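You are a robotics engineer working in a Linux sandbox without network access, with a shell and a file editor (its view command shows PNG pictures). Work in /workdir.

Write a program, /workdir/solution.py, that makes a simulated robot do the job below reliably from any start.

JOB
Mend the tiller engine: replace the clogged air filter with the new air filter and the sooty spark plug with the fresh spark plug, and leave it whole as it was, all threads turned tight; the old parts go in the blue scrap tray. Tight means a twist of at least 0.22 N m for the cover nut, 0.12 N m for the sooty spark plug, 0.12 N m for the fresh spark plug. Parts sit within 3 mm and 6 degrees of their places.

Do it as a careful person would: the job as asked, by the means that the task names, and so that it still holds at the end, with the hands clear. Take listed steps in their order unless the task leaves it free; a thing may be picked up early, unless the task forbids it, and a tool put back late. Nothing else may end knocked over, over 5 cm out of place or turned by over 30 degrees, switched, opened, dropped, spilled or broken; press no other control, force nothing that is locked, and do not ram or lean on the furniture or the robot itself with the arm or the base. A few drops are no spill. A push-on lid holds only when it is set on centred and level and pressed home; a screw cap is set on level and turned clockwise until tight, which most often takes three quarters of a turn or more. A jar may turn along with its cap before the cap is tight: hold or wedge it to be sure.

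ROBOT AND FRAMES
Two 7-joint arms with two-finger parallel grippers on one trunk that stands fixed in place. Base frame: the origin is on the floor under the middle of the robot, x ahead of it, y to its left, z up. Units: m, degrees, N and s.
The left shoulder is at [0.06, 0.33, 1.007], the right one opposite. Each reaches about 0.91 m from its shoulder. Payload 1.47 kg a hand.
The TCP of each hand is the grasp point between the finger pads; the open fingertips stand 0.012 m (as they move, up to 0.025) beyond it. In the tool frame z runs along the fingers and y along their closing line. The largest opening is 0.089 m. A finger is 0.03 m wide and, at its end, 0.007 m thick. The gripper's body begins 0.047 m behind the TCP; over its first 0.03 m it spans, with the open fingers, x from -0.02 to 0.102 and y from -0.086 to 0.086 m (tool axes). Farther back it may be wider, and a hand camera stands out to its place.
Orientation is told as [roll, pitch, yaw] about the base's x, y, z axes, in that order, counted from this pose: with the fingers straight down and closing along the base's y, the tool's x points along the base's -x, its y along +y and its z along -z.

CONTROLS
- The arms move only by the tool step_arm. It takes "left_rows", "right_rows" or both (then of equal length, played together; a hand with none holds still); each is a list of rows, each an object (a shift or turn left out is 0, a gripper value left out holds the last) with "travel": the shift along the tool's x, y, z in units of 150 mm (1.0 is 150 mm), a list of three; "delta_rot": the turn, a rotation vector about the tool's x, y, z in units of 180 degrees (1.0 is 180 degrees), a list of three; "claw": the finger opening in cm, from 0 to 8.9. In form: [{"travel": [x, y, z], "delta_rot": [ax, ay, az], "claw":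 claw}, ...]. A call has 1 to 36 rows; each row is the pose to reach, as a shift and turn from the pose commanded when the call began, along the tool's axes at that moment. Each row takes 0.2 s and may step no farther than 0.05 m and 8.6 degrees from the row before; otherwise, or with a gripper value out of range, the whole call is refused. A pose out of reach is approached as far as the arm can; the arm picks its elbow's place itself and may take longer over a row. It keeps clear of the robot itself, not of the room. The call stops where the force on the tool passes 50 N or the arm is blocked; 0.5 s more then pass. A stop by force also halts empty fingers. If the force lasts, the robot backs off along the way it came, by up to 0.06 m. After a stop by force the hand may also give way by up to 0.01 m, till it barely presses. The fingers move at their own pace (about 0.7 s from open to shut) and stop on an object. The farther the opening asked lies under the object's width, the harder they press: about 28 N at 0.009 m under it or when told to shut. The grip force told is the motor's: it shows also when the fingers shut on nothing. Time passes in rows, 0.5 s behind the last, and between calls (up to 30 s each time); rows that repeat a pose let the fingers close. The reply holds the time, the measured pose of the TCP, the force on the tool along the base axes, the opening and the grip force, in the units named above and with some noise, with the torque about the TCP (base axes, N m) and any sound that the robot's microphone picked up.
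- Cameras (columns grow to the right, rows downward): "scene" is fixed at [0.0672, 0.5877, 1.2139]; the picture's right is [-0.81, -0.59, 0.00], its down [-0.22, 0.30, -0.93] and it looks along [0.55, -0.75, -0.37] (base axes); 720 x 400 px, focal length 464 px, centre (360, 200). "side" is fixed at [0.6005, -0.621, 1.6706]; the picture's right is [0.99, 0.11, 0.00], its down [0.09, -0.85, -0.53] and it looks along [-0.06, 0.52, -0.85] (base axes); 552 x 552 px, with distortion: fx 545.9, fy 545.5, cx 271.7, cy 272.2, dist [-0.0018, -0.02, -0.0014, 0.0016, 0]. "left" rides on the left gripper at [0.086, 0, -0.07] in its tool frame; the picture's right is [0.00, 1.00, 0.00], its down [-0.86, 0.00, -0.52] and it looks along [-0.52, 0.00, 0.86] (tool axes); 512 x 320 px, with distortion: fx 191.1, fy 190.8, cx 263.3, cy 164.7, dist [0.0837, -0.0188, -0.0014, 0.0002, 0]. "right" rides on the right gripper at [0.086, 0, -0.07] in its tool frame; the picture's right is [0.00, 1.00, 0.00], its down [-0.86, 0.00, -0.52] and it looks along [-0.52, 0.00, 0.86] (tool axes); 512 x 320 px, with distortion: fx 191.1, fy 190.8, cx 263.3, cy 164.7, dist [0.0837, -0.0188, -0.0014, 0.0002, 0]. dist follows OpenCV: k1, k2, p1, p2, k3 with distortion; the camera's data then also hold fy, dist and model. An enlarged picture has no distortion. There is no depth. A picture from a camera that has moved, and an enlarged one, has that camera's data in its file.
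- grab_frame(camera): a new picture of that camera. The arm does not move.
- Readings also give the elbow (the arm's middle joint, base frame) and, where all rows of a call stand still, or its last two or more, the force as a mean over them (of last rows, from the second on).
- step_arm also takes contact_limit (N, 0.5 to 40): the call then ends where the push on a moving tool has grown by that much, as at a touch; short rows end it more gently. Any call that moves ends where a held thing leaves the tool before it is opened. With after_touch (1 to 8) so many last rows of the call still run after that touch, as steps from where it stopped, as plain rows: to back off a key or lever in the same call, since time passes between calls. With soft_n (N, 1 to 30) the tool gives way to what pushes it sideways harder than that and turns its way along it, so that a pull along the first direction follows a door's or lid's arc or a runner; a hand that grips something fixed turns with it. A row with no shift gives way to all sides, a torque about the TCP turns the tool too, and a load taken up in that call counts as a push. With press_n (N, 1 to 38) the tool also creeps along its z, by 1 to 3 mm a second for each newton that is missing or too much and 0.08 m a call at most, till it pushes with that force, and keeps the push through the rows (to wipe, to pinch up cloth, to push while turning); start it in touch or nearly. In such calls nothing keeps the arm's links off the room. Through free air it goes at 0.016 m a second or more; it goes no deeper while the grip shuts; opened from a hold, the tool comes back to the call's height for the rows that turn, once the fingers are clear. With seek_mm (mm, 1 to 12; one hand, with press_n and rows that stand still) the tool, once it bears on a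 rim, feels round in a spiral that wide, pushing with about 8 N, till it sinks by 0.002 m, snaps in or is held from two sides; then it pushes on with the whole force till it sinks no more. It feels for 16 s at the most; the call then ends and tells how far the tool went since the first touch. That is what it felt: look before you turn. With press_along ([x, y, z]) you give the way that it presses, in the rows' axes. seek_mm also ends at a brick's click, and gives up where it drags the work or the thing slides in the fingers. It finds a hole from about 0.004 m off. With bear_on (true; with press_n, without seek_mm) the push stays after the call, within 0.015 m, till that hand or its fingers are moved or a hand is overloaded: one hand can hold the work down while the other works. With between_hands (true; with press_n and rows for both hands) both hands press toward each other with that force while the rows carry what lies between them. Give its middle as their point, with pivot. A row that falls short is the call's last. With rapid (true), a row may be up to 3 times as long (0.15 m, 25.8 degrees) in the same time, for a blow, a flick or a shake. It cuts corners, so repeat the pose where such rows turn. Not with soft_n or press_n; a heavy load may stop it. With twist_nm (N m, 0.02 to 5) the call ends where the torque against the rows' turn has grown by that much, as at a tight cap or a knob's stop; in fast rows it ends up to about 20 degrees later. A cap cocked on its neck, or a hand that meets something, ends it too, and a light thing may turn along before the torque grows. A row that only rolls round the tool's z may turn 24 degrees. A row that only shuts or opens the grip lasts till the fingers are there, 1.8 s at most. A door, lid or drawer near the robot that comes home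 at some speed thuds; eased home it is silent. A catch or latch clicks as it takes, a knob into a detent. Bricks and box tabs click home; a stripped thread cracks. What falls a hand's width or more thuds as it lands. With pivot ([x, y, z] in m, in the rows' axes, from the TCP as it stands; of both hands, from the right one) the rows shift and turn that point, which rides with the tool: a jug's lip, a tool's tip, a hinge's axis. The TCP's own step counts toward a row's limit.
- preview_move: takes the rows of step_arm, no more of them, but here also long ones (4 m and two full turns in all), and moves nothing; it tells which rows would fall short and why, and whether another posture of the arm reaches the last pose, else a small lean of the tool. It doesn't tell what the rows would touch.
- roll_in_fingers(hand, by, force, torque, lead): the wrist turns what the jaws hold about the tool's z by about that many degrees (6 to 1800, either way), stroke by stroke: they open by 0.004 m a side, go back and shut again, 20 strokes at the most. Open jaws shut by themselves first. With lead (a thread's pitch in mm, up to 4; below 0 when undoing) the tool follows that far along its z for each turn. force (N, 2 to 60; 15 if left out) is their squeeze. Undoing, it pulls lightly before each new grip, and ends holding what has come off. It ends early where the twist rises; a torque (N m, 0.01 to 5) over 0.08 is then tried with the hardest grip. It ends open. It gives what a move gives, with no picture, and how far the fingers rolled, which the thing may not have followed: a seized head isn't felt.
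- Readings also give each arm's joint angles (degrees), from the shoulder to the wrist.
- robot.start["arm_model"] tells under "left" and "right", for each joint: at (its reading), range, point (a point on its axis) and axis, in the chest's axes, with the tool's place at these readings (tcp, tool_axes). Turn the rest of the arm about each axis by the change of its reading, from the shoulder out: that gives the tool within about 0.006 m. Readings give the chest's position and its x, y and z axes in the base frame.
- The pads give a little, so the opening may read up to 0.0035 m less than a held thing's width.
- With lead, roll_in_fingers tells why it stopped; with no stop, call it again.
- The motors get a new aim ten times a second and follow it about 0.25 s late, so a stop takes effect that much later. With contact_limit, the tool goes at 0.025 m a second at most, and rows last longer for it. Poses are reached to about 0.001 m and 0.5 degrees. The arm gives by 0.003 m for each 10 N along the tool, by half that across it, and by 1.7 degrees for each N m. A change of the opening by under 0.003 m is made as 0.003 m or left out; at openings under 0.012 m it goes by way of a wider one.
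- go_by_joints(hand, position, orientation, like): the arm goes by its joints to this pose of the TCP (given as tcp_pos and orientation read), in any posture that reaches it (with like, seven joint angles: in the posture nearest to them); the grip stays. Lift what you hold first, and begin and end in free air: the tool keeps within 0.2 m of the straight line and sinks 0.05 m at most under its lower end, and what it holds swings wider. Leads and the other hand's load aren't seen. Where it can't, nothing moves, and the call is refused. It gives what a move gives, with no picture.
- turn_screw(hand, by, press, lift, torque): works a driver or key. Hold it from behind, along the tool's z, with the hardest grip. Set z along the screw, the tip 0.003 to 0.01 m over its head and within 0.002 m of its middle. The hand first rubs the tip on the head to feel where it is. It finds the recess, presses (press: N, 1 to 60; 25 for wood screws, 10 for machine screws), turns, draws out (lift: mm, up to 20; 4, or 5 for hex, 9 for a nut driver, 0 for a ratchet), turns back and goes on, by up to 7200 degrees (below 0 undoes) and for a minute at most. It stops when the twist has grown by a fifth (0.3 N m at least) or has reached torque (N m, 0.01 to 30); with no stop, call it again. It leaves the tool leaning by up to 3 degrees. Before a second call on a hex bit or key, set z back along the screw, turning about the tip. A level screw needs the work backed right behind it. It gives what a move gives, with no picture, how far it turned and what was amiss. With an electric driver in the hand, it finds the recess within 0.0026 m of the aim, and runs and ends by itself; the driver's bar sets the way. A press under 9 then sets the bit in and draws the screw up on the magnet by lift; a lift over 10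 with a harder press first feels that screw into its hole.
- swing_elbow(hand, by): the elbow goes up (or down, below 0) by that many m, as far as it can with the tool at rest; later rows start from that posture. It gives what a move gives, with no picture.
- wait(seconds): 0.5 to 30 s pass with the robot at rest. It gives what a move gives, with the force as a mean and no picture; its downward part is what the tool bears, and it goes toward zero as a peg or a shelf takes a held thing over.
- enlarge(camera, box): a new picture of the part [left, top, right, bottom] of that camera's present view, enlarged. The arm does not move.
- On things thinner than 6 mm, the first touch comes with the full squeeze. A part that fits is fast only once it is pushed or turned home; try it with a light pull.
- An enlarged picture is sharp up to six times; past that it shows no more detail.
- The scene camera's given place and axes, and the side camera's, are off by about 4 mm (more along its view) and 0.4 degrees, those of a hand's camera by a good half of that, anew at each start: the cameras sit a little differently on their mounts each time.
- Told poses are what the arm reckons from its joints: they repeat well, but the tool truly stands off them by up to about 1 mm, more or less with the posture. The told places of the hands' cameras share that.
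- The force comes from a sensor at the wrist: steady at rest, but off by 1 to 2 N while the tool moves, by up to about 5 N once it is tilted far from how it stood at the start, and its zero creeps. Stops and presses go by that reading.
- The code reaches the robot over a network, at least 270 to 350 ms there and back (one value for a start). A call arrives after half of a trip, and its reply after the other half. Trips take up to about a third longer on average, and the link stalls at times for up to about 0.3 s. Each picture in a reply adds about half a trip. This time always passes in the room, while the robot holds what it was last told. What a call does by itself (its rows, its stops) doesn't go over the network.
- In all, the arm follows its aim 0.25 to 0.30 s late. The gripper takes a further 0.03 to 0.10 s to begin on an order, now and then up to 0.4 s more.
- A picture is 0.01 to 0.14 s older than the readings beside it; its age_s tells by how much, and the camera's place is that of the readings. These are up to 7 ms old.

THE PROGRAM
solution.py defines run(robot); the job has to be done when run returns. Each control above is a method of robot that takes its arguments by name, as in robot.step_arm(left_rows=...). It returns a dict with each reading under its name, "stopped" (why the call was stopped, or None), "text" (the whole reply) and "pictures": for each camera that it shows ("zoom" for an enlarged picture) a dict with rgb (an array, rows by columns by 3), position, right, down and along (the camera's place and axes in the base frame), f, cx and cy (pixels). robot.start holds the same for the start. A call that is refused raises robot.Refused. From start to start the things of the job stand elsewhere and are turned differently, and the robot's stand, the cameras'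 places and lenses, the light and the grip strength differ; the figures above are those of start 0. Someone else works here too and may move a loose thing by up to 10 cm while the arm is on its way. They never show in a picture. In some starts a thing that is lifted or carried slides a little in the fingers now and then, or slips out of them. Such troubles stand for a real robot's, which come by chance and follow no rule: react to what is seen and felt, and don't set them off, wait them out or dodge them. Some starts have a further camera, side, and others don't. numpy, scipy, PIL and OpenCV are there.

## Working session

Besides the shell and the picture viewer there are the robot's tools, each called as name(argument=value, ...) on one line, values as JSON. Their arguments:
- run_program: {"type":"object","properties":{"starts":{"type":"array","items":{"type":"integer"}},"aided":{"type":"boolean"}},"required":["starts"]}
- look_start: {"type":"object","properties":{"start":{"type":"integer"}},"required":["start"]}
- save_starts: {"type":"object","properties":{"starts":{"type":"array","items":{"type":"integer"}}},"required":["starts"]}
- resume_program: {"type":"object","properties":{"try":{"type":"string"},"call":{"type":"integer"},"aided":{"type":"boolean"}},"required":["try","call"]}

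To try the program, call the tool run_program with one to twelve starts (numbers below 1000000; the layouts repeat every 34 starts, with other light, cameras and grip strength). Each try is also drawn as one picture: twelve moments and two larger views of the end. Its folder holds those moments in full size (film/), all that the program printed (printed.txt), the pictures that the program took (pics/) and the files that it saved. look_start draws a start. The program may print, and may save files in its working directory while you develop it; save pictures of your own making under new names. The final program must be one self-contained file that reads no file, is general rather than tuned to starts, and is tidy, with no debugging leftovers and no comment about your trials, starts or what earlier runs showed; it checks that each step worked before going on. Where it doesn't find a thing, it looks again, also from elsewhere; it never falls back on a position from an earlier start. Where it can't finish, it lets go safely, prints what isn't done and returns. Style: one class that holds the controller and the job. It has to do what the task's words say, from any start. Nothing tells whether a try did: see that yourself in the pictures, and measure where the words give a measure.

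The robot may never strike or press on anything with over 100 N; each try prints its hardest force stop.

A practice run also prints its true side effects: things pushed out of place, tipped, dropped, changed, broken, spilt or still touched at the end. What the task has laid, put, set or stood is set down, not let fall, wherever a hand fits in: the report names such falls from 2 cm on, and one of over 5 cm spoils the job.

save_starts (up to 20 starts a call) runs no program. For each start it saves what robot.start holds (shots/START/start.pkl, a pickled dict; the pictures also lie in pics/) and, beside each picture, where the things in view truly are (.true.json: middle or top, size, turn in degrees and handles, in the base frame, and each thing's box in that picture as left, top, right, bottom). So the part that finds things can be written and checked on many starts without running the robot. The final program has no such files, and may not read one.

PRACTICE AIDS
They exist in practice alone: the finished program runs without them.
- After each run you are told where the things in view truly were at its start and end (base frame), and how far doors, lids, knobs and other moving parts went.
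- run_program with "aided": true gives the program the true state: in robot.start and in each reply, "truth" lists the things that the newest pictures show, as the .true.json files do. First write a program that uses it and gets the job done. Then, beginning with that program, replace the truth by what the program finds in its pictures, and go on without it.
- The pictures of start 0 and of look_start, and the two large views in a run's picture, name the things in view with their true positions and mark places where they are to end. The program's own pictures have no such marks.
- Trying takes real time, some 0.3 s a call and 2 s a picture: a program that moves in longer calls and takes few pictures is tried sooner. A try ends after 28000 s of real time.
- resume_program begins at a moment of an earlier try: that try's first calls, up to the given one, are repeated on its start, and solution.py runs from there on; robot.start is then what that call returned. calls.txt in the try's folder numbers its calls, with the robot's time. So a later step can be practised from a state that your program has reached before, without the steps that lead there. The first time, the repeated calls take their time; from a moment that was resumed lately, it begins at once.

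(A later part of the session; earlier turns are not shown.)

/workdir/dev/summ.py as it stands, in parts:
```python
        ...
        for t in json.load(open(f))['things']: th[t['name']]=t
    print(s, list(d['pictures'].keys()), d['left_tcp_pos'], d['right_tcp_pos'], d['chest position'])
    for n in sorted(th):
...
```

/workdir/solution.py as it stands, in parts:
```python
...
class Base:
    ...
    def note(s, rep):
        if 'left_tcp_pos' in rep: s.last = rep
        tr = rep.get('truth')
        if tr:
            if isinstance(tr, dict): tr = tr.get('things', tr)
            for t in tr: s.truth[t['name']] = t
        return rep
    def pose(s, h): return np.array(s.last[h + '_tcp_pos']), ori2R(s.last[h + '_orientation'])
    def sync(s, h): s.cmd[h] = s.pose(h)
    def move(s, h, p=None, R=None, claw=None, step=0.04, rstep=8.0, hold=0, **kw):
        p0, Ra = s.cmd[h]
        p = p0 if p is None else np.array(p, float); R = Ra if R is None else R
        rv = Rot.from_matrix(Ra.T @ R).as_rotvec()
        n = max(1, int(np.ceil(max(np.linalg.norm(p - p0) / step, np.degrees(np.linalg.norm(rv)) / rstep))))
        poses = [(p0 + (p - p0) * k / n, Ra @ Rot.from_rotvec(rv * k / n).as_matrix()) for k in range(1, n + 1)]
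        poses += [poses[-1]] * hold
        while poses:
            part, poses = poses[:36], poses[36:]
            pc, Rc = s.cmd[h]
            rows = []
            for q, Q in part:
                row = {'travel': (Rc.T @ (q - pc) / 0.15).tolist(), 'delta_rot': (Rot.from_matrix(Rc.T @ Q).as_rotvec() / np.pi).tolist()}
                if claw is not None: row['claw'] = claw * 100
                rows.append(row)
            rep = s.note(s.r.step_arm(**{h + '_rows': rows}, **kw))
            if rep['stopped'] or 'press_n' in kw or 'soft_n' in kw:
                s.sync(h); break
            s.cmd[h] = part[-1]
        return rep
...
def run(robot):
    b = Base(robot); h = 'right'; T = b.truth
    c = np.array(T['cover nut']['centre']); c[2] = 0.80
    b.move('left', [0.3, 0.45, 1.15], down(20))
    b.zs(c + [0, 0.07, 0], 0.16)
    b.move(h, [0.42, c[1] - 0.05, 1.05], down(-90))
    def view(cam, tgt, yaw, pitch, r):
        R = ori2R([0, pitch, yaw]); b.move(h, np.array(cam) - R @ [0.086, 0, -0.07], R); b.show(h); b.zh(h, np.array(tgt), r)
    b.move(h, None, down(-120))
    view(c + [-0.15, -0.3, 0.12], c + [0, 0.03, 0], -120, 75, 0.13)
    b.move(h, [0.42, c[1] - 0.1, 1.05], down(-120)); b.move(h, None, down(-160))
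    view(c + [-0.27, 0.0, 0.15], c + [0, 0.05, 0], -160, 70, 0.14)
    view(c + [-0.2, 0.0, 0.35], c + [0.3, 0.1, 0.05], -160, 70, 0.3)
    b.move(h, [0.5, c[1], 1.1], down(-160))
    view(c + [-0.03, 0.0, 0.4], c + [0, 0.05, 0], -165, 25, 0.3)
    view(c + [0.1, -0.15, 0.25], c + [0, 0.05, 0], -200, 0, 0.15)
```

View /tmp/m.png

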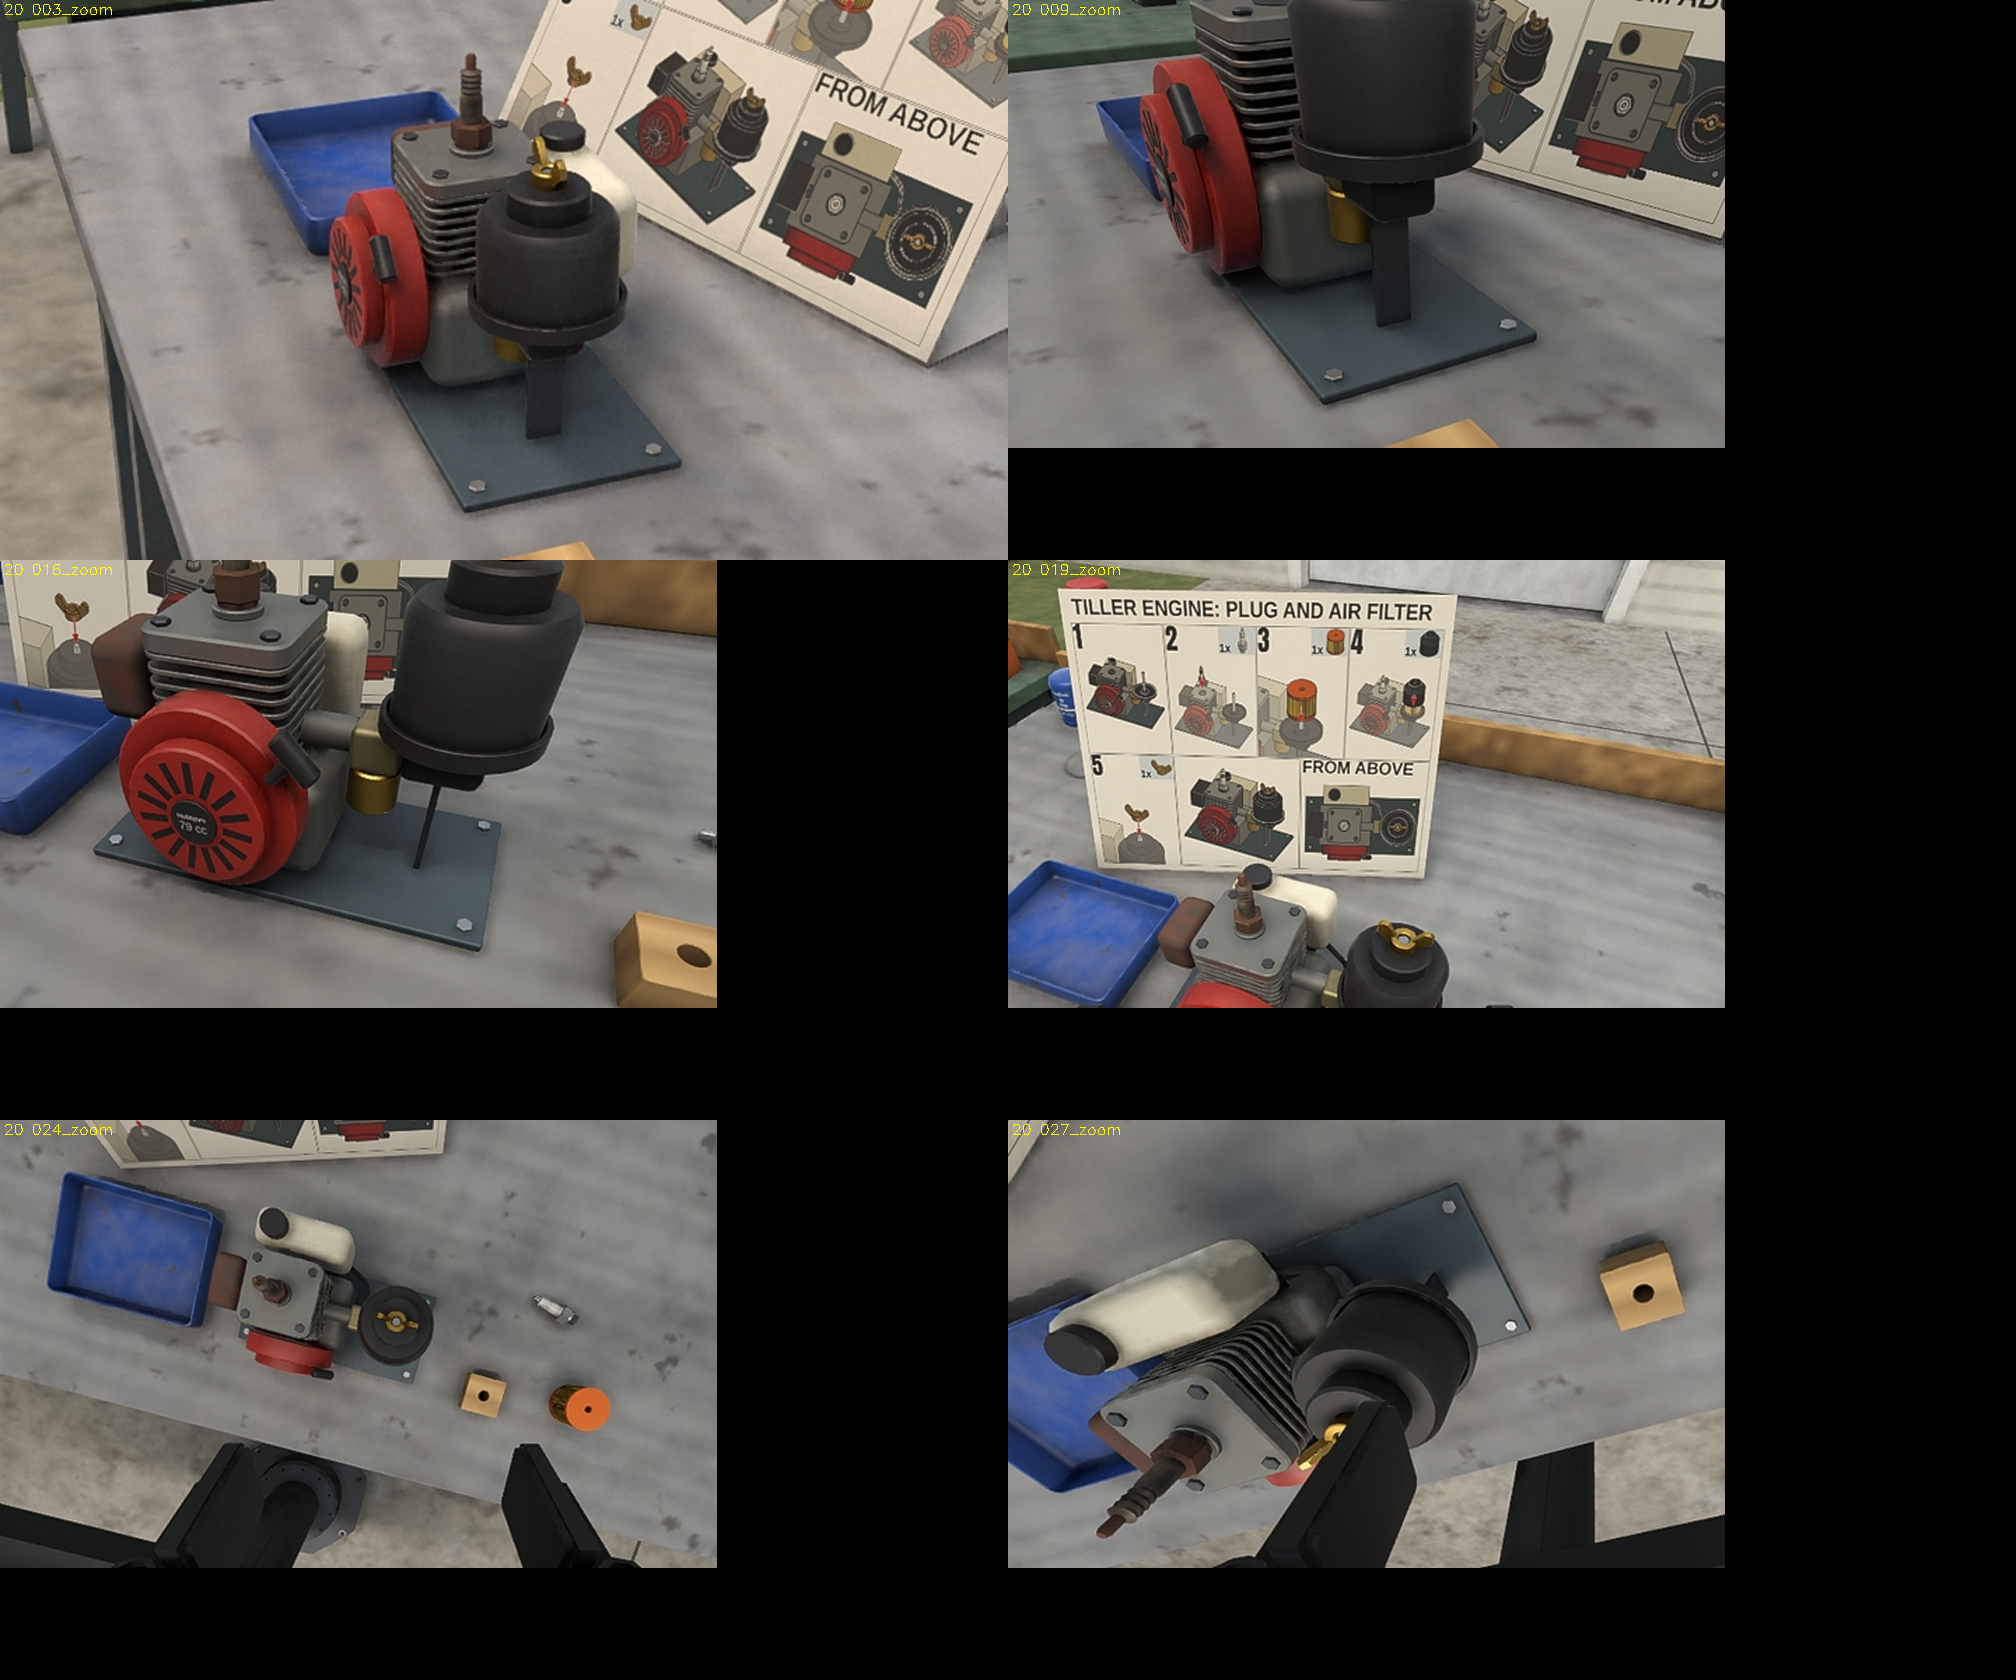

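```bash
cd /workdir; cat > dev/core.py <<'E'
"""Mend the tiller engine: fit the new air filter and the fresh spark plug, scrap the old ones.

Lengths are in mm, angles in degrees, poses are 4 x 4 matrices in the base frame.
The hand's frame sits between the fingertips: z up to the wrist, x toward the camera,
y along the closing line. A part's frame sits in the middle of its foot, z along its axis.
"""
import itertools

import cv2
import numpy as np
from numpy.linalg import inv, norm
from scipy.spatial.transform import Rotation

NUT, COVER, OLD_FILTER, NEW_FILTER = 'cover nut', 'cover', 'clogged filter', 'new filter'
OLD_PLUG, NEW_PLUG = 'sooty plug', 'fresh plug'
ENGINE, BLOCK, TRAY, LEAFLET = 'engine', 'block', 'tray', 'leaflet'

# A shape is a list of solids: (kind, colour, low corner, high corner).
# The kind is 'box', or the axis of the cylinder that fills those corners.
SHAPES = {
    ENGINE: [('box', 'plate', (-61, -40, 0), (61, 190, 4.5)),
             ('box', None, (-38, 75, 4), (38, 165, 75)),
             ('box', None, (-36.5, 83.5, 75), (36.5, 156.5, 131)),
             ('x', 'red', (-64, 68, 1), (-38, 172, 105)),
             ('x', 'red', (-85, 80, 13), (-64, 160, 93)),
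             ('box', None, (-85, 52, 68), (-68, 80, 102)),
             ('box', 'cream', (42, 75, 60), (80, 165, 125)),
             ('z', 'black', (48, 131, 125), (76, 159, 138)),
             ('box', None, (-27, 160, 65), (27, 190, 122)),
             ('box', None, (-15, -15, 35), (15, 84, 92)),
             ('box', None, (-9, -3, 4), (9, 3, 70)),
             ('z', 'black', (-42, -42, 85), (42, 42, 97)),
             ('z', None, (-3.5, -3.5, 97), (3.5, 3.5, 166))],
    NUT: [('z', 'brass', (-9, -9, 0), (9, 9, 9)),
          ('box', 'brass', (-19, -2, 5), (-7, 2, 20)),
          ('box', 'brass', (7, -2, 5), (19, 2, 20))],
    COVER: [('z', 'black', (-37, -37, 0), (37, 37, 53)),
            ('z', 'black', (-22, -22, 53), (22, 22, 67))],
    OLD_FILTER: [('z', 'brown', (-28, -28, 0), (28, 28, 48))],
    NEW_FILTER: [('z', 'orange', (-28, -28, 0), (28, 28, 48))],
    OLD_PLUG: [('z', None, (-7, -7, 0), (7, 7, 9)),
               ('z', 'brown', (-11, -11, 9), (11, 11, 24)),
               ('z', None, (-6.5, -6.5, 24), (6.5, 6.5, 55)),
               ('z', 'brown', (-3, -3, 55), (3, 3, 64.5))],
    NEW_PLUG: [('z', 'steel', (-7, -7, 0), (7, 7, 9)),
               ('z', 'steel', (-11, -11, 9), (11, 11, 24)),
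               ('z', 'white', (-6.5, -6.5, 24), (6.5, 6.5, 55)),
               ('z', 'steel', (-3, -3, 55), (3, 3, 64.5))],
    BLOCK: [('box', 'wood', (-25, -25, 0), (25, 25, 24))],
    TRAY: [('box', 'blue', (-75, -95, 0), (75, 95, 4)),
           ('box', 'blue', (-75, -95, 4), (-70, 95, 30)),
           ('box', 'blue', (70, -95, 4), (75, 95, 30)),
           ('box', 'blue', (-70, -95, 4), (70, -90, 30)),
           ('box', 'blue', (-70, 90, 4), (70, 95, 30))],
    LEAFLET: [('box', 'cream', (0, -210, 0), (3, 210, 305))],
}
# How a standing part is held: fingertips above its foot, its width, the opening to come in with,
# and the turn after which it looks the same to the fingers.
HOLDS = {NUT: (1.5, 18, 30, 180), COVER: (56, 44, 60, 15), OLD_FILTER: (23, 56, 72, 15),
         NEW_FILTER: (23, 56, 72, 15), OLD_PLUG: (13, 21, 34, 60), NEW_PLUG: (13, 21, 34, 60)}
# Where a part sits in the engine's frame, and how far it has to rise to come clear.
SEATS = {NUT: ((0, 0, 159), 12), COVER: ((0, 0, 92), 79), OLD_FILTER: ((0, 0, 92), 79),
         NEW_FILTER: ((0, 0, 92), 79), OLD_PLUG: ((0, 120, 123), 14), NEW_PLUG: ((0, 120, 123), 14)}
TIGHT = {NUT: 0.38, NEW_PLUG: 0.26}     # N m, well above what the job asks for
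PITCH = 1.25                            # of both threads
BLOCK_FLOOR = 14                        # the foot of a plug that stands in the block
PLUG_LENGTH, PLUG_WAIST = 64.5, 41      # the waist is where a lying plug is taken
TIPS = 25                               # the fingertips lie this far beyond the TCP
WRIST_TURN = 150                        # the wrist's free turn to either side
HOVER = 55                              # the hand looks at a part from this far off


class Mender:
    """Controller and job."""

    def __init__(self, robot):
        self.robot = robot
        self.reading = robot.start
        self.hand = 'right'
        self.claw = 89
        self.bench = 740.0
        self.places = {}
        self.held = None
        self.in_hand = None

    # ------------------------------------------------------------------ geometry

    @staticmethod
    def frame(position=(0, 0, 0), heading=0, pitch=0, roll=0):
        pose = np.eye(4)
        pose[:3, :3] = Rotation.from_euler('ZYX', [heading, pitch, roll], degrees=True).as_matrix()
        pose[:3, 3] = position
        return pose

    @classmethod
    def raised(cls, pose, by):
        return cls.frame((0, 0, by)) @ pose

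    @classmethod
    def backed(cls, pose, by):
        return pose @ cls.frame((0, 0, by))

    @staticmethod
    def carried(pose, points):
        return np.asarray(points, float) @ pose[:3, :3].T + pose[:3, 3]

    @staticmethod
    def wrapped(angle, period=360):
        return (angle + period / 2) % period - period / 2

    @staticmethod
    def heading(pose):
        return np.degrees(np.arctan2(-pose[0, 1], pose[1, 1]))

    @staticmethod
    def apart(one, other):
        """Distance and angle between two poses."""
        turn = Rotation.from_matrix(one[:3, :3].T @ other[:3, :3])
        return norm(one[:3, 3] - other[:3, 3]), np.degrees(turn.magnitude())

    @staticmethod
    def surface(kind, low, high, spacing):
        """Points on the surface of a solid, and their outward normals."""
        low, high = np.array(low, float), np.array(high, float)
        half = (high - low) / 2
        ticks = [np.linspace(-h, h, int(2 * h / spacing) + 2) for h in half]
        points, normals = [], []
        for axis, side in itertools.product(range(3), (-1, 1)):
            face = [[side * half[i]] if i == axis else ticks[i] for i in range(3)]
            points.append(np.stack(np.meshgrid(*face), -1).reshape(-1, 3))
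            normals.append(np.tile(side * np.eye(3)[axis], (len(points[-1]), 1)))
        points, normals = np.vstack(points), np.vstack(normals)
        if kind != 'box':
            across = [i for i in range(3) if i != 'xyz'.index(kind)]
            flat = points[:, across]
            outward = flat / np.maximum(norm(flat, axis=1, keepdims=True), 1e-9)
            points[:, across] = outward * np.abs(flat).max(1, keepdims=True)
            normals[:, across] = outward * norm(normals[:, across], axis=1, keepdims=True)
        return points + (low + high) / 2, normals

    @classmethod
    def cloud(cls, name, spacing=5):
        return np.vstack([cls.surface(kind, low, high, spacing)[0] for kind, _, low, high in SHAPES[name]])

    @staticmethod
    def distance(name, points):
        """Distance of points, given in a shape's frame, from that shape."""
        nearest = np.full(len(points), np.inf)
        for kind, _, low, high in SHAPES[name]:
            half = np.subtract(high, low) / 2
            offset = np.abs(points - np.add(low, high) / 2)
            beyond = offset - half
            if kind != 'box':
                axis = 'xyz'.index(kind)
                radial = np.hypot(offset[:, axis - 1], offset[:, axis - 2]) - half[axis - 1]
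                beyond = np.column_stack([radial, beyond[:, axis]])
            nearest = np.minimum(nearest, norm(np.maximum(beyond, 0), axis=1) + np.minimum(beyond.max(1), 0))
        return nearest

    @classmethod
    def hand_cloud(cls, opening):
        """Points on the hand; the fingers draw back as they open."""
        pad, tip, link = opening / 2, 0.0026 * (opening - 20) ** 2, 54 + 0.36 * opening
        finger = [((-15.5, pad, tip), (15.5, pad + 7, tip + 45), 5),
                  ((-8, pad + 7, tip + 4), (8, pad + 14, tip + 45), 7),
                  ((-14, pad, tip + 42), (14, pad + 20, tip + 62), 10),
                  ((-14, pad, tip + 60), (14, (pad + 20 + link) / 2, 90), 10),
                  ((-14, 40, 80), (14, link, 115), 10)]
        body = [((-26, -50, 72), (26, 50, 110), 10), ((-38, -50, 110), (38, 50, 190), 14),
                ((-57, -17, 105), (-34, 17, 153), 12), ((76, -21, 92), (110, 21, 131), 10),
                ((36, -20, 118), (90, 20, 155), 14), ((-48, -48, 190), (48, 48, 320), 24)]
        finger, body = (np.vstack([cls.surface('box', *box)[0] for box in boxes]) for boxes in (finger, body))
        return np.vstack([finger, finger * (1, -1, 1), body])

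    def room(self, points, skip=()):
        """The least distance of points from the things on the bench."""
        least = 200.0
        for name, place in self.places.items():
            if name not in skip:
                local = self.carried(inv(place), points)
                low = np.min([solid[2] for solid in SHAPES[name]], 0) - least
                high = np.max([solid[3] for solid in SHAPES[name]], 0) + least
                near = local[((local > low) & (local < high)).all(1)]
                least = self.distance(name, near).min(initial=least)
        return least

    def load(self, opening):
        """Points on the hand and on what it holds."""
        points = self.hand_cloud(opening)
        if self.held:
            points = np.vstack([points, self.carried(self.in_hand, self.cloud(self.held))])
        return points

    def shoulder(self, hand=None):
        chest = 1000 * np.array(self.reading['chest position'])
        return chest + (60, 330 if (hand or self.hand) == 'left' else -330, 0)

    def stretch(self, pose, hand=None):
        """What is left of the arm's reach at a pose, and how far the wrist is turned there."""
        wrist = pose[:3, :3].T @ (pose[:3, 3] - self.shoulder(hand)) + (0, 0, 272)
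        spare = 649 - np.hypot(wrist[2], norm(wrist[:2]) - 76)
        return spare, -np.degrees(np.arctan2(wrist[1], wrist[0]))

    def within_reach(self, pose, turn=WRIST_TURN):
        spare, turned = self.stretch(pose)
        return spare > 6 and abs(turned) <= turn

    def bearing(self, point):
        away = np.asarray(point)[:2] - self.shoulder()[:2]
        return np.degrees(np.arctan2(away[1], away[0]))

    # ------------------------------------------------------------------ moving

    def pose(self):
        """The hand's measured pose."""
        roll, pitch, yaw = self.reading[self.hand + '_orientation']
        tcp = self.frame(1000 * np.array(self.reading[self.hand + '_tcp_pos']), yaw, pitch, roll)
        return tcp @ self.frame((0, 0, -TIPS), 180)

    def width(self):
        return 1000 * self.reading[self.hand + '_width']

    def twist(self):
        return self.reading[self.hand + '_moment'][2]

    def rows(self, poses):
        start = inv(self.backed(self.pose(), TIPS))
        steps = [start @ self.backed(pose, TIPS) for pose in poses]
        return {self.hand + '_rows': [
            {'travel': (step[:3, 3] * (1, -1, -1) / 150).tolist(),
             'delta_rot': (Rotation.from_matrix(step[:3, :3]).as_rotvec() * (1, -1, -1) / np.pi).tolist(),
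             'claw': self.claw / 10} for step in steps]}

    def play(self, poses, **options):
        """Go through poses; tell whether the move was stopped."""
        for first in range(0, len(poses), 36):
            self.reading = self.robot.step_arm(**self.rows(poses[first:first + 36]), **options)
            if self.held and self.width() < 3:
                name, self.held = self.held, None
                raise LookupError(name)
            if self.reading['stopped']:
                return True
        return False

    def line(self, start, goal, step=35.0, turn=7.5, long_way=False):
        """Poses from start to goal; the heading turns the short way round or the long way."""
        swing = self.wrapped(self.heading(goal) - self.heading(start))
        rest = Rotation.from_matrix(start[:3, :3].T @ self.frame(heading=-swing)[:3, :3] @ goal[:3, :3])
        swing -= 360 * np.sign(swing) * long_way
        shift = goal[:3, 3] - start[:3, 3]
        count = int(max(norm(shift) / step, np.hypot(swing, np.degrees(rest.magnitude())) / turn)) + 1
        poses = []
        for share in np.arange(1, count + 1) / count:
            pose = self.frame(start[:3, 3] + share * shift, share * swing)
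            pose[:3, :3] = pose[:3, :3] @ start[:3, :3] @ Rotation.from_rotvec(share * rest.as_rotvec()).as_matrix()
            poses.append(pose)
        return poses

    def slide(self, goal, step=35.0):
        """A straight move through free air."""
        if self.play(self.line(self.pose(), goal, step)):
            raise RuntimeError('the hand was stopped: ' + self.reading['stopped'])

    def settle(self, goal):
        """Go to a pose nearby as exactly as the arm can."""
        for _ in range(4):
            error = inv(goal) @ self.pose()
            if norm(error[:2, 3]) < 0.45 and abs(error[2, 3]) < 1 and self.apart(goal, self.pose())[1] < 0.4:
                break
            self.slide(goal)

    def feel(self, goal, step=1.2, force=3):
        """Go slowly toward a pose; tell whether something was met."""
        return self.play(self.line(self.pose(), goal, step), contact_limit=force)

    def set_claw(self, opening):
        self.claw = opening
        self.play([self.pose()])

    def route(self, goal):
        """A clear way to a pose, as low as may be, or None."""
        start = self.pose()
        points = self.load(max(self.width(), self.claw))

        def room(pose):
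            placed = self.carried(pose, points)
            return min(self.room(placed), placed[:, 2].min() - self.bench)

        def lifted(pose, height):
            pose = self.raised(pose, max(0.0, height - pose[2, 3]))
            inward = self.frame(heading=self.bearing(pose[:3, 3]))[:3, 0] * -5
            while height and self.stretch(pose)[0] < 4 and norm((pose[:3, 3] - self.shoulder())[:2]) > 300:
                pose = self.frame(inward) @ pose
            return pose

        ends = [(end, room(end) - 1.5) for end in (start, goal)]

        def clear(pose):
            margin = min([15] + [gap + 0.1 * self.apart(end, pose)[0] for end, gap in ends])
            return room(pose) >= margin

        low = max(start[2, 3], goal[2, 3])
        for long_way in (False, True):
            for height in (0, *np.arange(low, self.bench + 420, 25)):
                corners = [start, lifted(start, height), lifted(goal, height), goal]
                legs = list(zip(corners, corners[1:], (False, long_way, False)))
                if all(clear(pose) for one, other, way in legs[::-1] for pose in self.line(one, other, 12, 6, way)):
                    poses = [pose for one, other, way in legs if way or max(self.apart(one, other)) > 0.01
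                             for pose in self.line(one, other, long_way=way)] or [goal]
                    sample = poses[::-(len(poses) // 36 + 1)][::-1]
                    if 'every row is in reach' in self.robot.preview_move(**self.rows(sample))['text']:
                        return poses
                    break
        return None

    def travel(self, goals):
        """Go to the first of some poses to which there is a way; return its number."""
        for number, goal in enumerate(itertools.islice(goals, 12)):
            poses = self.route(goal)
            if poses:
                if self.play(poses):
                    raise RuntimeError('the hand was stopped: ' + self.reading['stopped'])
                return goal
        raise RuntimeError('no clear way for the hand')

    # ------------------------------------------------------------------ taking and putting

    def free_poses(self, options, skip=(), margin=4, turn=WRIST_TURN):
        """Of (cost, hand pose, opening) options, the cheapest first, those with room and in reach."""
        clouds = {}
        for _, pose, opening in sorted(options, key=lambda option: option[0]):
            path = [self.backed(pose, by) for by in (0, HOVER / 2, HOVER)]
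            if self.within_reach(path[0], turn) and self.within_reach(path[-1], turn):
                if opening not in clouds:
                    clouds[opening] = self.hand_cloud(opening)
                points = np.vstack([self.carried(stop, clouds[opening]) for stop in path])
                if points[:, 2].min() > self.bench - 1.5 and self.room(points, skip) >= margin:
                    yield pose, opening

    def standing_grasps(self, name, place):
        """Ways to take a standing part: upright if possible, else leaning along the pads."""
        height, _, opening, period = HOLDS[name]
        now = self.heading(self.pose())
        for turn in range(0, 360, period):
            for pitch in (0, -12, 12, -24, 24, -36, 36) if period < 60 else (0,):
                heading = turn + (self.heading(place) if period >= 60 else 0)
                pose = self.frame(place[:3, 3] + (0, 0, height), heading, pitch)
                yield (10 * abs(pitch) + 0.1 * abs(self.wrapped(heading - now))
                       + 0.15 * abs(self.stretch(pose)[1]), pose, opening)

    def waist_grasps(self, place):
        """Ways to take the lying plug from the side so that it can be stood up."""
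        heading = np.degrees(np.arctan2(place[1, 2], place[0, 2]))
        for station, pitch in itertools.product((PLUG_WAIST, PLUG_WAIST - 4, PLUG_WAIST + 4), (18, 10, 26)):
            pose = self.frame(self.carried(place, (0, 0, station)), heading, pitch)
            pose[2, 3] = self.bench + 15.5 * np.sin(np.radians(pitch))
            yield abs(station - PLUG_WAIST) + abs(pitch - 18), pose, 24

    def shifting_grasps(self, place):
        """Ways to take the lying plug that are good enough to move it."""
        heading = np.degrees(np.arctan2(place[1, 2], place[0, 2]))
        for pitch in (0, -15, 15, -30, 30, -40, 40):
            lean = np.radians(pitch)
            for turn, station in itertools.product((0, 180), (38, 30, 18, 46)):
                pose = self.frame(self.carried(place, (0, 0, station)), heading + turn, pitch)
                pose[2, 3] = self.bench + 15.5 * abs(np.sin(lean))
                yield abs(pitch) + abs(station - 38), pose, 24 if station > 36 else 32
            for turn in (-90, 90):
                pose = self.frame(self.carried(place, (0, 0, PLUG_LENGTH / 2)), heading + turn, pitch)
                pose[2, 3] = self.bench + 15.5 * abs(np.sin(lean))
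                yield 40 + abs(pitch), pose @ self.frame((-11 * np.sign(pitch), 0, -7.5)), 74

    def grasps(self, name):
        place = self.places[name]
        if place[2, 2] > 0.9:
            return self.free_poses(self.standing_grasps(name, place), [name])
        return itertools.chain(self.free_poses(self.waist_grasps(place), [name], 3, 175),
                               self.free_poses(self.shifting_grasps(place), [name], 2))

    def hover(self, name):
        """Bring the open hand before a part that is seen to be there; return the grasp."""
        for _ in range(6):
            for grasp, opening in itertools.islice(self.grasps(name), 12):
                self.claw = opening
                gap, angle = self.apart(self.backed(grasp, HOVER), self.pose())
                if gap < 12 and angle < 10 and self.seen_here == name:
                    return grasp
                poses = self.route(self.backed(grasp, HOVER))
                if poses:
                    break
            else:
                raise RuntimeError(f'no way to take the {name}')
            if self.play(poses):
                raise RuntimeError('the hand was stopped: ' + self.reading['stopped'])
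            self.locate(name)
        raise RuntimeError(f'the {name} is never where it was seen')

    def close_on(self, name, grasp_width):
        """Shut the fingers; tell whether they hold what is expected."""
        opening = self.claw
        self.set_claw(0)
        if abs(self.width() - grasp_width + 1) > 5:
            self.set_claw(opening)
            return False
        self.held, self.in_hand = name, inv(self.pose()) @ self.places.pop(name)
        self.in_hand[1, 3] = 0
        return True

    def release(self, opening):
        """Open the fingers, and note where the part stays."""
        name, self.held = self.held, None
        self.places[name] = self.pose() @ self.in_hand
        self.set_claw(opening)

    def withdraw(self):
        self.slide(self.backed(self.pose(), HOVER))

    def take(self, name):
        """Grip a loose part."""
        for _ in range(4):
            grasp = self.hover(name)
            place = self.places[name]
            opening = self.claw
            if place[2, 2] > 0.9:
                grasp_width = HOLDS[name][1]
                self.settle(self.backed(grasp, 30))
                if self.feel(grasp, 4, 4):
                    self.slide(self.backed(grasp, HOVER))
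                    self.seen_here = None
                    continue
            else:
                grasp_width = opening - 9.5
                self.settle(self.backed(grasp, 28))
                self.feel(self.backed(grasp, 6), 4, 4)
                self.settle(self.backed(grasp, 6))
                self.feel(self.backed(grasp, -6))
                self.slide(self.backed(self.pose(), 0.8))
            if self.close_on(name, grasp_width):
                if place[2, 2] < 0.9:
                    self.in_hand[1, 3] = (inv(grasp) @ place)[1, 3]
                return
            self.slide(self.backed(grasp, HOVER))
            self.seen_here = None
        raise RuntimeError(f'the {name} could not be gripped')

    def resting(self, pose, level):
        """A pose of the held part, raised or lowered till it rests on a level."""
        return self.raised(pose, level - self.carried(pose, self.cloud(self.held))[:, 2].min())

    def set_down(self, options, level):
        """Lower the held part to the cheapest of (cost, pose) options that has room, and let go."""
        name, opening = self.held, min(self.width() + 14, 80)
        options = [(cost, pose @ inv(self.in_hand), opening) for cost, pose in options]
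        above = self.travel(self.raised(pose, 12) for pose, _ in self.free_poses(options, margin=3))
        if not self.feel(self.raised(above, -18), 1.5):
            raise RuntimeError(f'nothing bears the {name}')
        self.release(opening)
        self.withdraw()

    def park(self):
        """Set the held part down on a free piece of the bench, the same way up as it was taken."""
        engine, held = self.places[ENGINE], self.cloud(self.held)
        options = []
        for x, y in itertools.product(range(-130, 131, 20), range(-290, -60, 20)):
            spot = self.carried(engine, (x, y, 0))
            room = self.room(spot + np.outer((10, 40, 80), (0, 0, 1)))
            if room > 55:
                for turn in (0, -45, 45, -90, 90):
                    pose = self.frame(spot, self.bearing(spot) + turn) @ self.taken_as
                    middle = self.carried(pose, held.mean(0))
                    pose[:2, 3] += spot[:2] - middle[:2]
                    options.append((0.1 * np.hypot(x, y) - min(room, 100) + 0.05 * abs(turn),
                                    self.resting(pose, self.bench)))
        self.set_down(options, self.bench)

    def note_attitude(self):
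        """Remember how the part lay when it was gripped, apart from the hand's heading."""
        self.taken_as = self.frame(heading=-self.heading(self.pose())) @ self.pose() @ self.in_hand
        self.taken_as[:3, 3] = 0

    def scrap(self):
        """Set the held part down in the tray."""
        name = self.held
        held = self.cloud(name)
        for _ in range(4):
            tray = self.places[TRAY]
            options = []
            leans = (0, -12, -24, -32) if name == OLD_FILTER else (-50, -40)
            for x, y, lean, turn in itertools.product((-36, -18, 0, 18, 36), (-56, -28, 0, 28, 56), leans,
                                                      (0, -30, 30, -60, 60)):
                spot = self.carried(tray, (x, y, 0))
                pose = self.frame(spot, self.bearing(spot) + turn, lean) @ self.in_hand
                lying = self.frame(spot, self.bearing(spot) + turn, -90) @ self.in_hand
                pose[:2, 3] += spot[:2] - self.carried(pose, held.mean(0))[:2]
                pose = self.resting(pose, self.bench + 4)
                if self.room(self.carried(self.raised(pose, 6), held)) > 5:
                    options.append((3 * abs(lean - leans[0]) + 0.1 * abs(turn) + 0.2 * np.hypot(x, y), pose))
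            opening = min(self.width() + 14, 80)
            hands = [(cost, pose @ inv(self.in_hand), opening) for cost, pose in options]
            self.travel(self.raised(pose, 50) for pose, _ in self.free_poses(hands, margin=3))
            self.locate(TRAY)
            if self.apart(tray, self.places[TRAY])[0] < 5:
                break
        self.set_down(options, self.bench + 4)

    # ------------------------------------------------------------------ the engine's parts

    def seat(self, name):
        """Where a part belongs."""
        seat = self.places[ENGINE] @ self.frame(SEATS[name][0], 90)
        seat[:2, 3] = self.axes.get(SEATS[name][0][:2], seat[:2, 3])
        return seat

    def turned_grasp(self, name, side):
        """The grasp of a threaded part that leaves the wrist the longest stroke away from one side."""
        place = self.places[name]
        height, _, _, period = HOLDS[name]
        end = self.bearing(place[:3, 3]) + side * WRIST_TURN
        heading = end - side * ((side * (end - self.heading(place)) + 3) % period - 3)
        return self.frame(place[:3, 3] + (0, 0, height), heading)

    def roll(self, angle, step=22, pitch=0.0, **options):
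        """Turn the hand about its own axis; return the angle turned and whether it was stopped."""
        start = self.pose()
        angles = np.linspace(0, angle, int(abs(angle) / step) + 2)[1:]
        stopped = self.play([start @ self.frame((0, 0, pitch * a / 360), a) for a in angles], **options)
        return self.stretch(self.pose())[1] - self.stretch(start)[1], stopped

    def regrip(self, side):
        """Let go of the threaded part, swing the wrist to one side and grip it again."""
        name = self.held
        axis = self.seat(name)[:2, 3]
        self.release(46 if name == NUT else 34)
        self.places[name] = self.frame((*axis, self.places[name][2, 3]), self.heading(self.pose()))
        grasp = self.turned_grasp(name, side)
        self.roll(self.stretch(grasp)[1] - self.stretch(self.pose())[1])
        self.settle(grasp)
        if not self.close_on(name, HOLDS[name][1] + 2):
            raise RuntimeError(f'lost the grip on the {name}')

    def comes_free(self):
        """Pull lightly at the held part: lift it clear if it comes, else go back."""
        start = self.pose()
        if not self.feel(self.raised(start, 9), 1.5, 4):
            return True
        self.play([self.raised(self.pose(), start[2, 3] - self.pose()[2, 3])])
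        return False

    def unscrew(self, name):
        """Undo a threaded part and end holding it; the hand's path tells where its axis is."""
        grips, turned = [], 0.0
        while turned < 9 * 360:
            stroke = WRIST_TURN - self.stretch(self.pose())[1]
            grips.append(self.pose())
            for _ in range(2):
                turned += self.roll(stroke / 2, pitch=PITCH)[0]
                grips.append(self.pose())
            across = np.array([grip[:2, 1] for grip in grips])
            offsets = [grip[:2, 1] @ grip[:2, 3] for grip in grips]
            self.axes[SEATS[name][0][:2]] = np.linalg.lstsq(across, offsets, rcond=None)[0]
            place = self.frame((*self.seat(name)[:2, 3], self.seat(name)[2, 3] + PITCH * turned / 360),
                               self.heading(self.pose()))
            self.in_hand = inv(self.pose()) @ place
            if turned > 720 and self.comes_free():
                self.note_attitude()
                self.log('free', name, turned, self.axes)
                return
            self.regrip(-1)
        raise RuntimeError(f'the {name} does not come off')

    def over_seat(self, turns):
        """Carry the held part to just above its seat."""
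        seat = self.raised(self.seat(self.held), SEATS[self.held][1])
        bearing = self.bearing(seat[:3, 3])
        poses = [self.frame(seat[:3, 3], bearing + turn) @ self.upright_in_hand() for turn in turns]
        return self.travel(pose for pose in poses if self.within_reach(pose, 160))

    def upright_in_hand(self):
        """The hand's pose that stands the held part upright at the origin, with the hand's heading 0."""
        hand = inv(self.in_hand)
        return self.frame(heading=-self.heading(hand)) @ hand

    def screw_in(self):
        """Start the held part on its thread, run it down and tighten it."""
        name = self.held
        above = self.over_seat((WRIST_TURN, 120, 90, 60))
        for shift in (0, 1.5, -1.5, 3, -3):
            self.settle(above @ self.frame((shift, 0, -2)))
            self.feel(self.raised(self.pose(), -14))
            self.log('start', name, shift, (self.pose() @ self.in_hand)[2, 3] - self.seat(name)[2, 3])
            turned = -self.roll(-WRIST_TURN - self.stretch(self.pose())[1], 12, PITCH, twist_nm=0.15)[0]
            if not self.comes_free():
                break
            self.roll(turned)
        else:
            raise RuntimeError(f'the {name} does not take on its thread')
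        seated = False
        while turned < 9 * 360:
            self.regrip(1)
            idle = self.twist()
            stroke = -WRIST_TURN - self.stretch(self.pose())[1]
            if seated:
                angle, stopped = self.roll(max(stroke, -85), 2.5, PITCH, twist_nm=TIGHT[name])
                self.log('tighten', angle, stopped, idle, self.twist(), self.width())
                if stopped and self.twist() - idle > 0.8 * TIGHT[name]:
                    break
            else:
                angle, seated = self.roll(stroke, 12, PITCH, twist_nm=0.15)
            turned -= angle
        else:
            raise RuntimeError(f'the {name} does not get tight')
        self.log('tight', name, turned)
        self.release(46 if name == NUT else 34)
        self.withdraw()

    def lift_off(self, name):
        """Take the cover or the filter off the stud."""
        self.take(name)
        self.note_attitude()
        self.slide(self.raised(self.pose(), SEATS[name][1]), 12)

    def slip_on(self):
        """Lower the held filter or cover over the stud onto its seat."""
        name = self.held
        turn = self.stretch(self.pose())[1]
        above = self.over_seat((np.clip(turn, -120, 120), 0, -90, 90))
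        self.settle(above)
        home = self.raised(above, -SEATS[name][1])
        for _ in range(3):
            self.feel(self.raised(home, -4), 2.5, 4)
            self.log('slip_on', name, self.pose()[2, 3] - home[2, 3])
            if self.pose()[2, 3] - home[2, 3] < 10:
                break
            self.play([self.pose()] * 3, press_n=8, seek_mm=5)
            self.log('seek', name, self.pose()[2, 3] - home[2, 3])
            home[:2, 3] = self.pose()[:2, 3]
        else:
            raise RuntimeError(f'the {name} does not go onto the stud')
        self.release(HOLDS[name][2])
        self.places[name] = self.seat(name)
        self.withdraw()

    def fetch_upright(self, name):
        """Take a part so that it hangs straight below the hand."""
        for _ in range(4):
            self.take(name)
            self.note_attitude()
            if self.in_hand[2, 2] > 0.995:
                return
            if name == NEW_PLUG and self.in_hand[0, 2] > 0.9 and self.width() < 16:
                self.stand_in_block()
            else:
                self.park()
        raise RuntimeError(f'the {name} cannot be taken upright')

    def stand_in_block(self):
        """Stand the plug, held from the side, in the block's hole."""
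        block = self.places[BLOCK]
        mouth = self.carried(block, (0, 0, 24))
        bearing = self.bearing(mouth)
        side = 1 if self.hand == 'right' else -1
        options = [(abs(turn - 60 * side), self.frame(mouth, bearing + turn) @ self.upright_in_hand(), 26)
                   for turn in range(-120, 121, 15)]
        above = self.travel(self.raised(pose, 15) for pose, _ in self.free_poses(options, [BLOCK], 10, 180))
        above = self.raised(above, -11)
        way = self.frame(heading=self.heading(above))[:3, :2]
        for shift in ((0, 0), (1.5, 0), (-1.5, 0), (3, 0), (-3, 0), (0, 1.5), (0, -1.5), (4.5, 0), (-4.5, 0)):
            self.settle(self.frame(way @ shift) @ above)
            self.feel(self.raised(self.pose(), -18), 1, 2)
            depth = mouth[2] - (self.pose() @ self.in_hand)[2, 3]
            self.log('block', shift, depth)
            if depth > 6:
                break
            self.slide(self.raised(self.pose(), 4))
        else:
            raise RuntimeError('the plug does not go into the block')
        self.release(26)
        self.places[NEW_PLUG] = self.frame(block[:3, 3] + (0, 0, BLOCK_FLOOR), self.heading(above) + 90)
        self.withdraw()

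    def grip_threaded(self, name):
        """Grip the nut or the old plug where it sits."""
        grasp = self.turned_grasp(name, -1)
        self.claw = HOLDS[name][2]
        self.travel([self.backed(grasp, HOVER)])
        self.locate(name)
        grasp = self.turned_grasp(name, -1)
        self.settle(self.backed(grasp, 22))
        self.feel(self.backed(grasp, 5), 4, 4)
        if name == NUT:
            self.feel(self.backed(grasp, -8))
            self.log('knob', self.pose()[2, 3] - self.bench)
        self.settle(grasp)
        if not self.close_on(name, HOLDS[name][1] + 1):
            raise RuntimeError(f'the {name} could not be gripped')

    # ------------------------------------------------------------------ the job

    def choose_hand(self):
        """Work with the hand that reaches the engine and the block best; put the other aside."""
        spots = [self.raised(self.seat(COVER), 135), self.raised(self.seat(OLD_PLUG), 70),
                 self.raised(self.places[BLOCK], 90)]
        worker, other = sorted(('left', 'right'), key=lambda hand: -min(self.stretch(s, hand)[0] for s in spots))
        self.hand = other
        side = 1 if other == 'left' else -1
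        self.slide(self.frame(self.shoulder() + (240, 120 * side, 120), 180 + 5 * side))
        self.hand = worker

    def job(self):
        self.axes = {}
        self.seen_here = None
        self.survey()
        self.grip_threaded(NUT)
        self.unscrew(NUT)
        self.park()
        self.lift_off(COVER)
        self.park()
        self.places[OLD_FILTER] = self.seat(OLD_FILTER)
        self.lift_off(OLD_FILTER)
        self.scrap()
        for name in (NEW_FILTER, COVER):
            self.fetch_upright(name)
            self.slip_on()
        self.fetch_upright(NUT)
        self.screw_in()
        self.grip_threaded(OLD_PLUG)
        self.unscrew(OLD_PLUG)
        self.scrap()
        self.fetch_upright(NEW_PLUG)
        self.screw_in()
E
cat > dev/aided.py <<'E'

import json, traceback
TRUE = {NUT: 'cover nut', COVER: 'air cleaner cover', OLD_FILTER: 'clogged air filter', NEW_FILTER: 'new air filter',
        OLD_PLUG: 'sooty spark plug', NEW_PLUG: 'fresh spark plug', TRAY: 'blue scrap tray'}
HEIGHT = {NUT: 20, COVER: 67, OLD_FILTER: 48, NEW_FILTER: 48, OLD_PLUG: 64.5, NEW_PLUG: 64.5}
class Aided(Mender):
    def __init__(s, robot):
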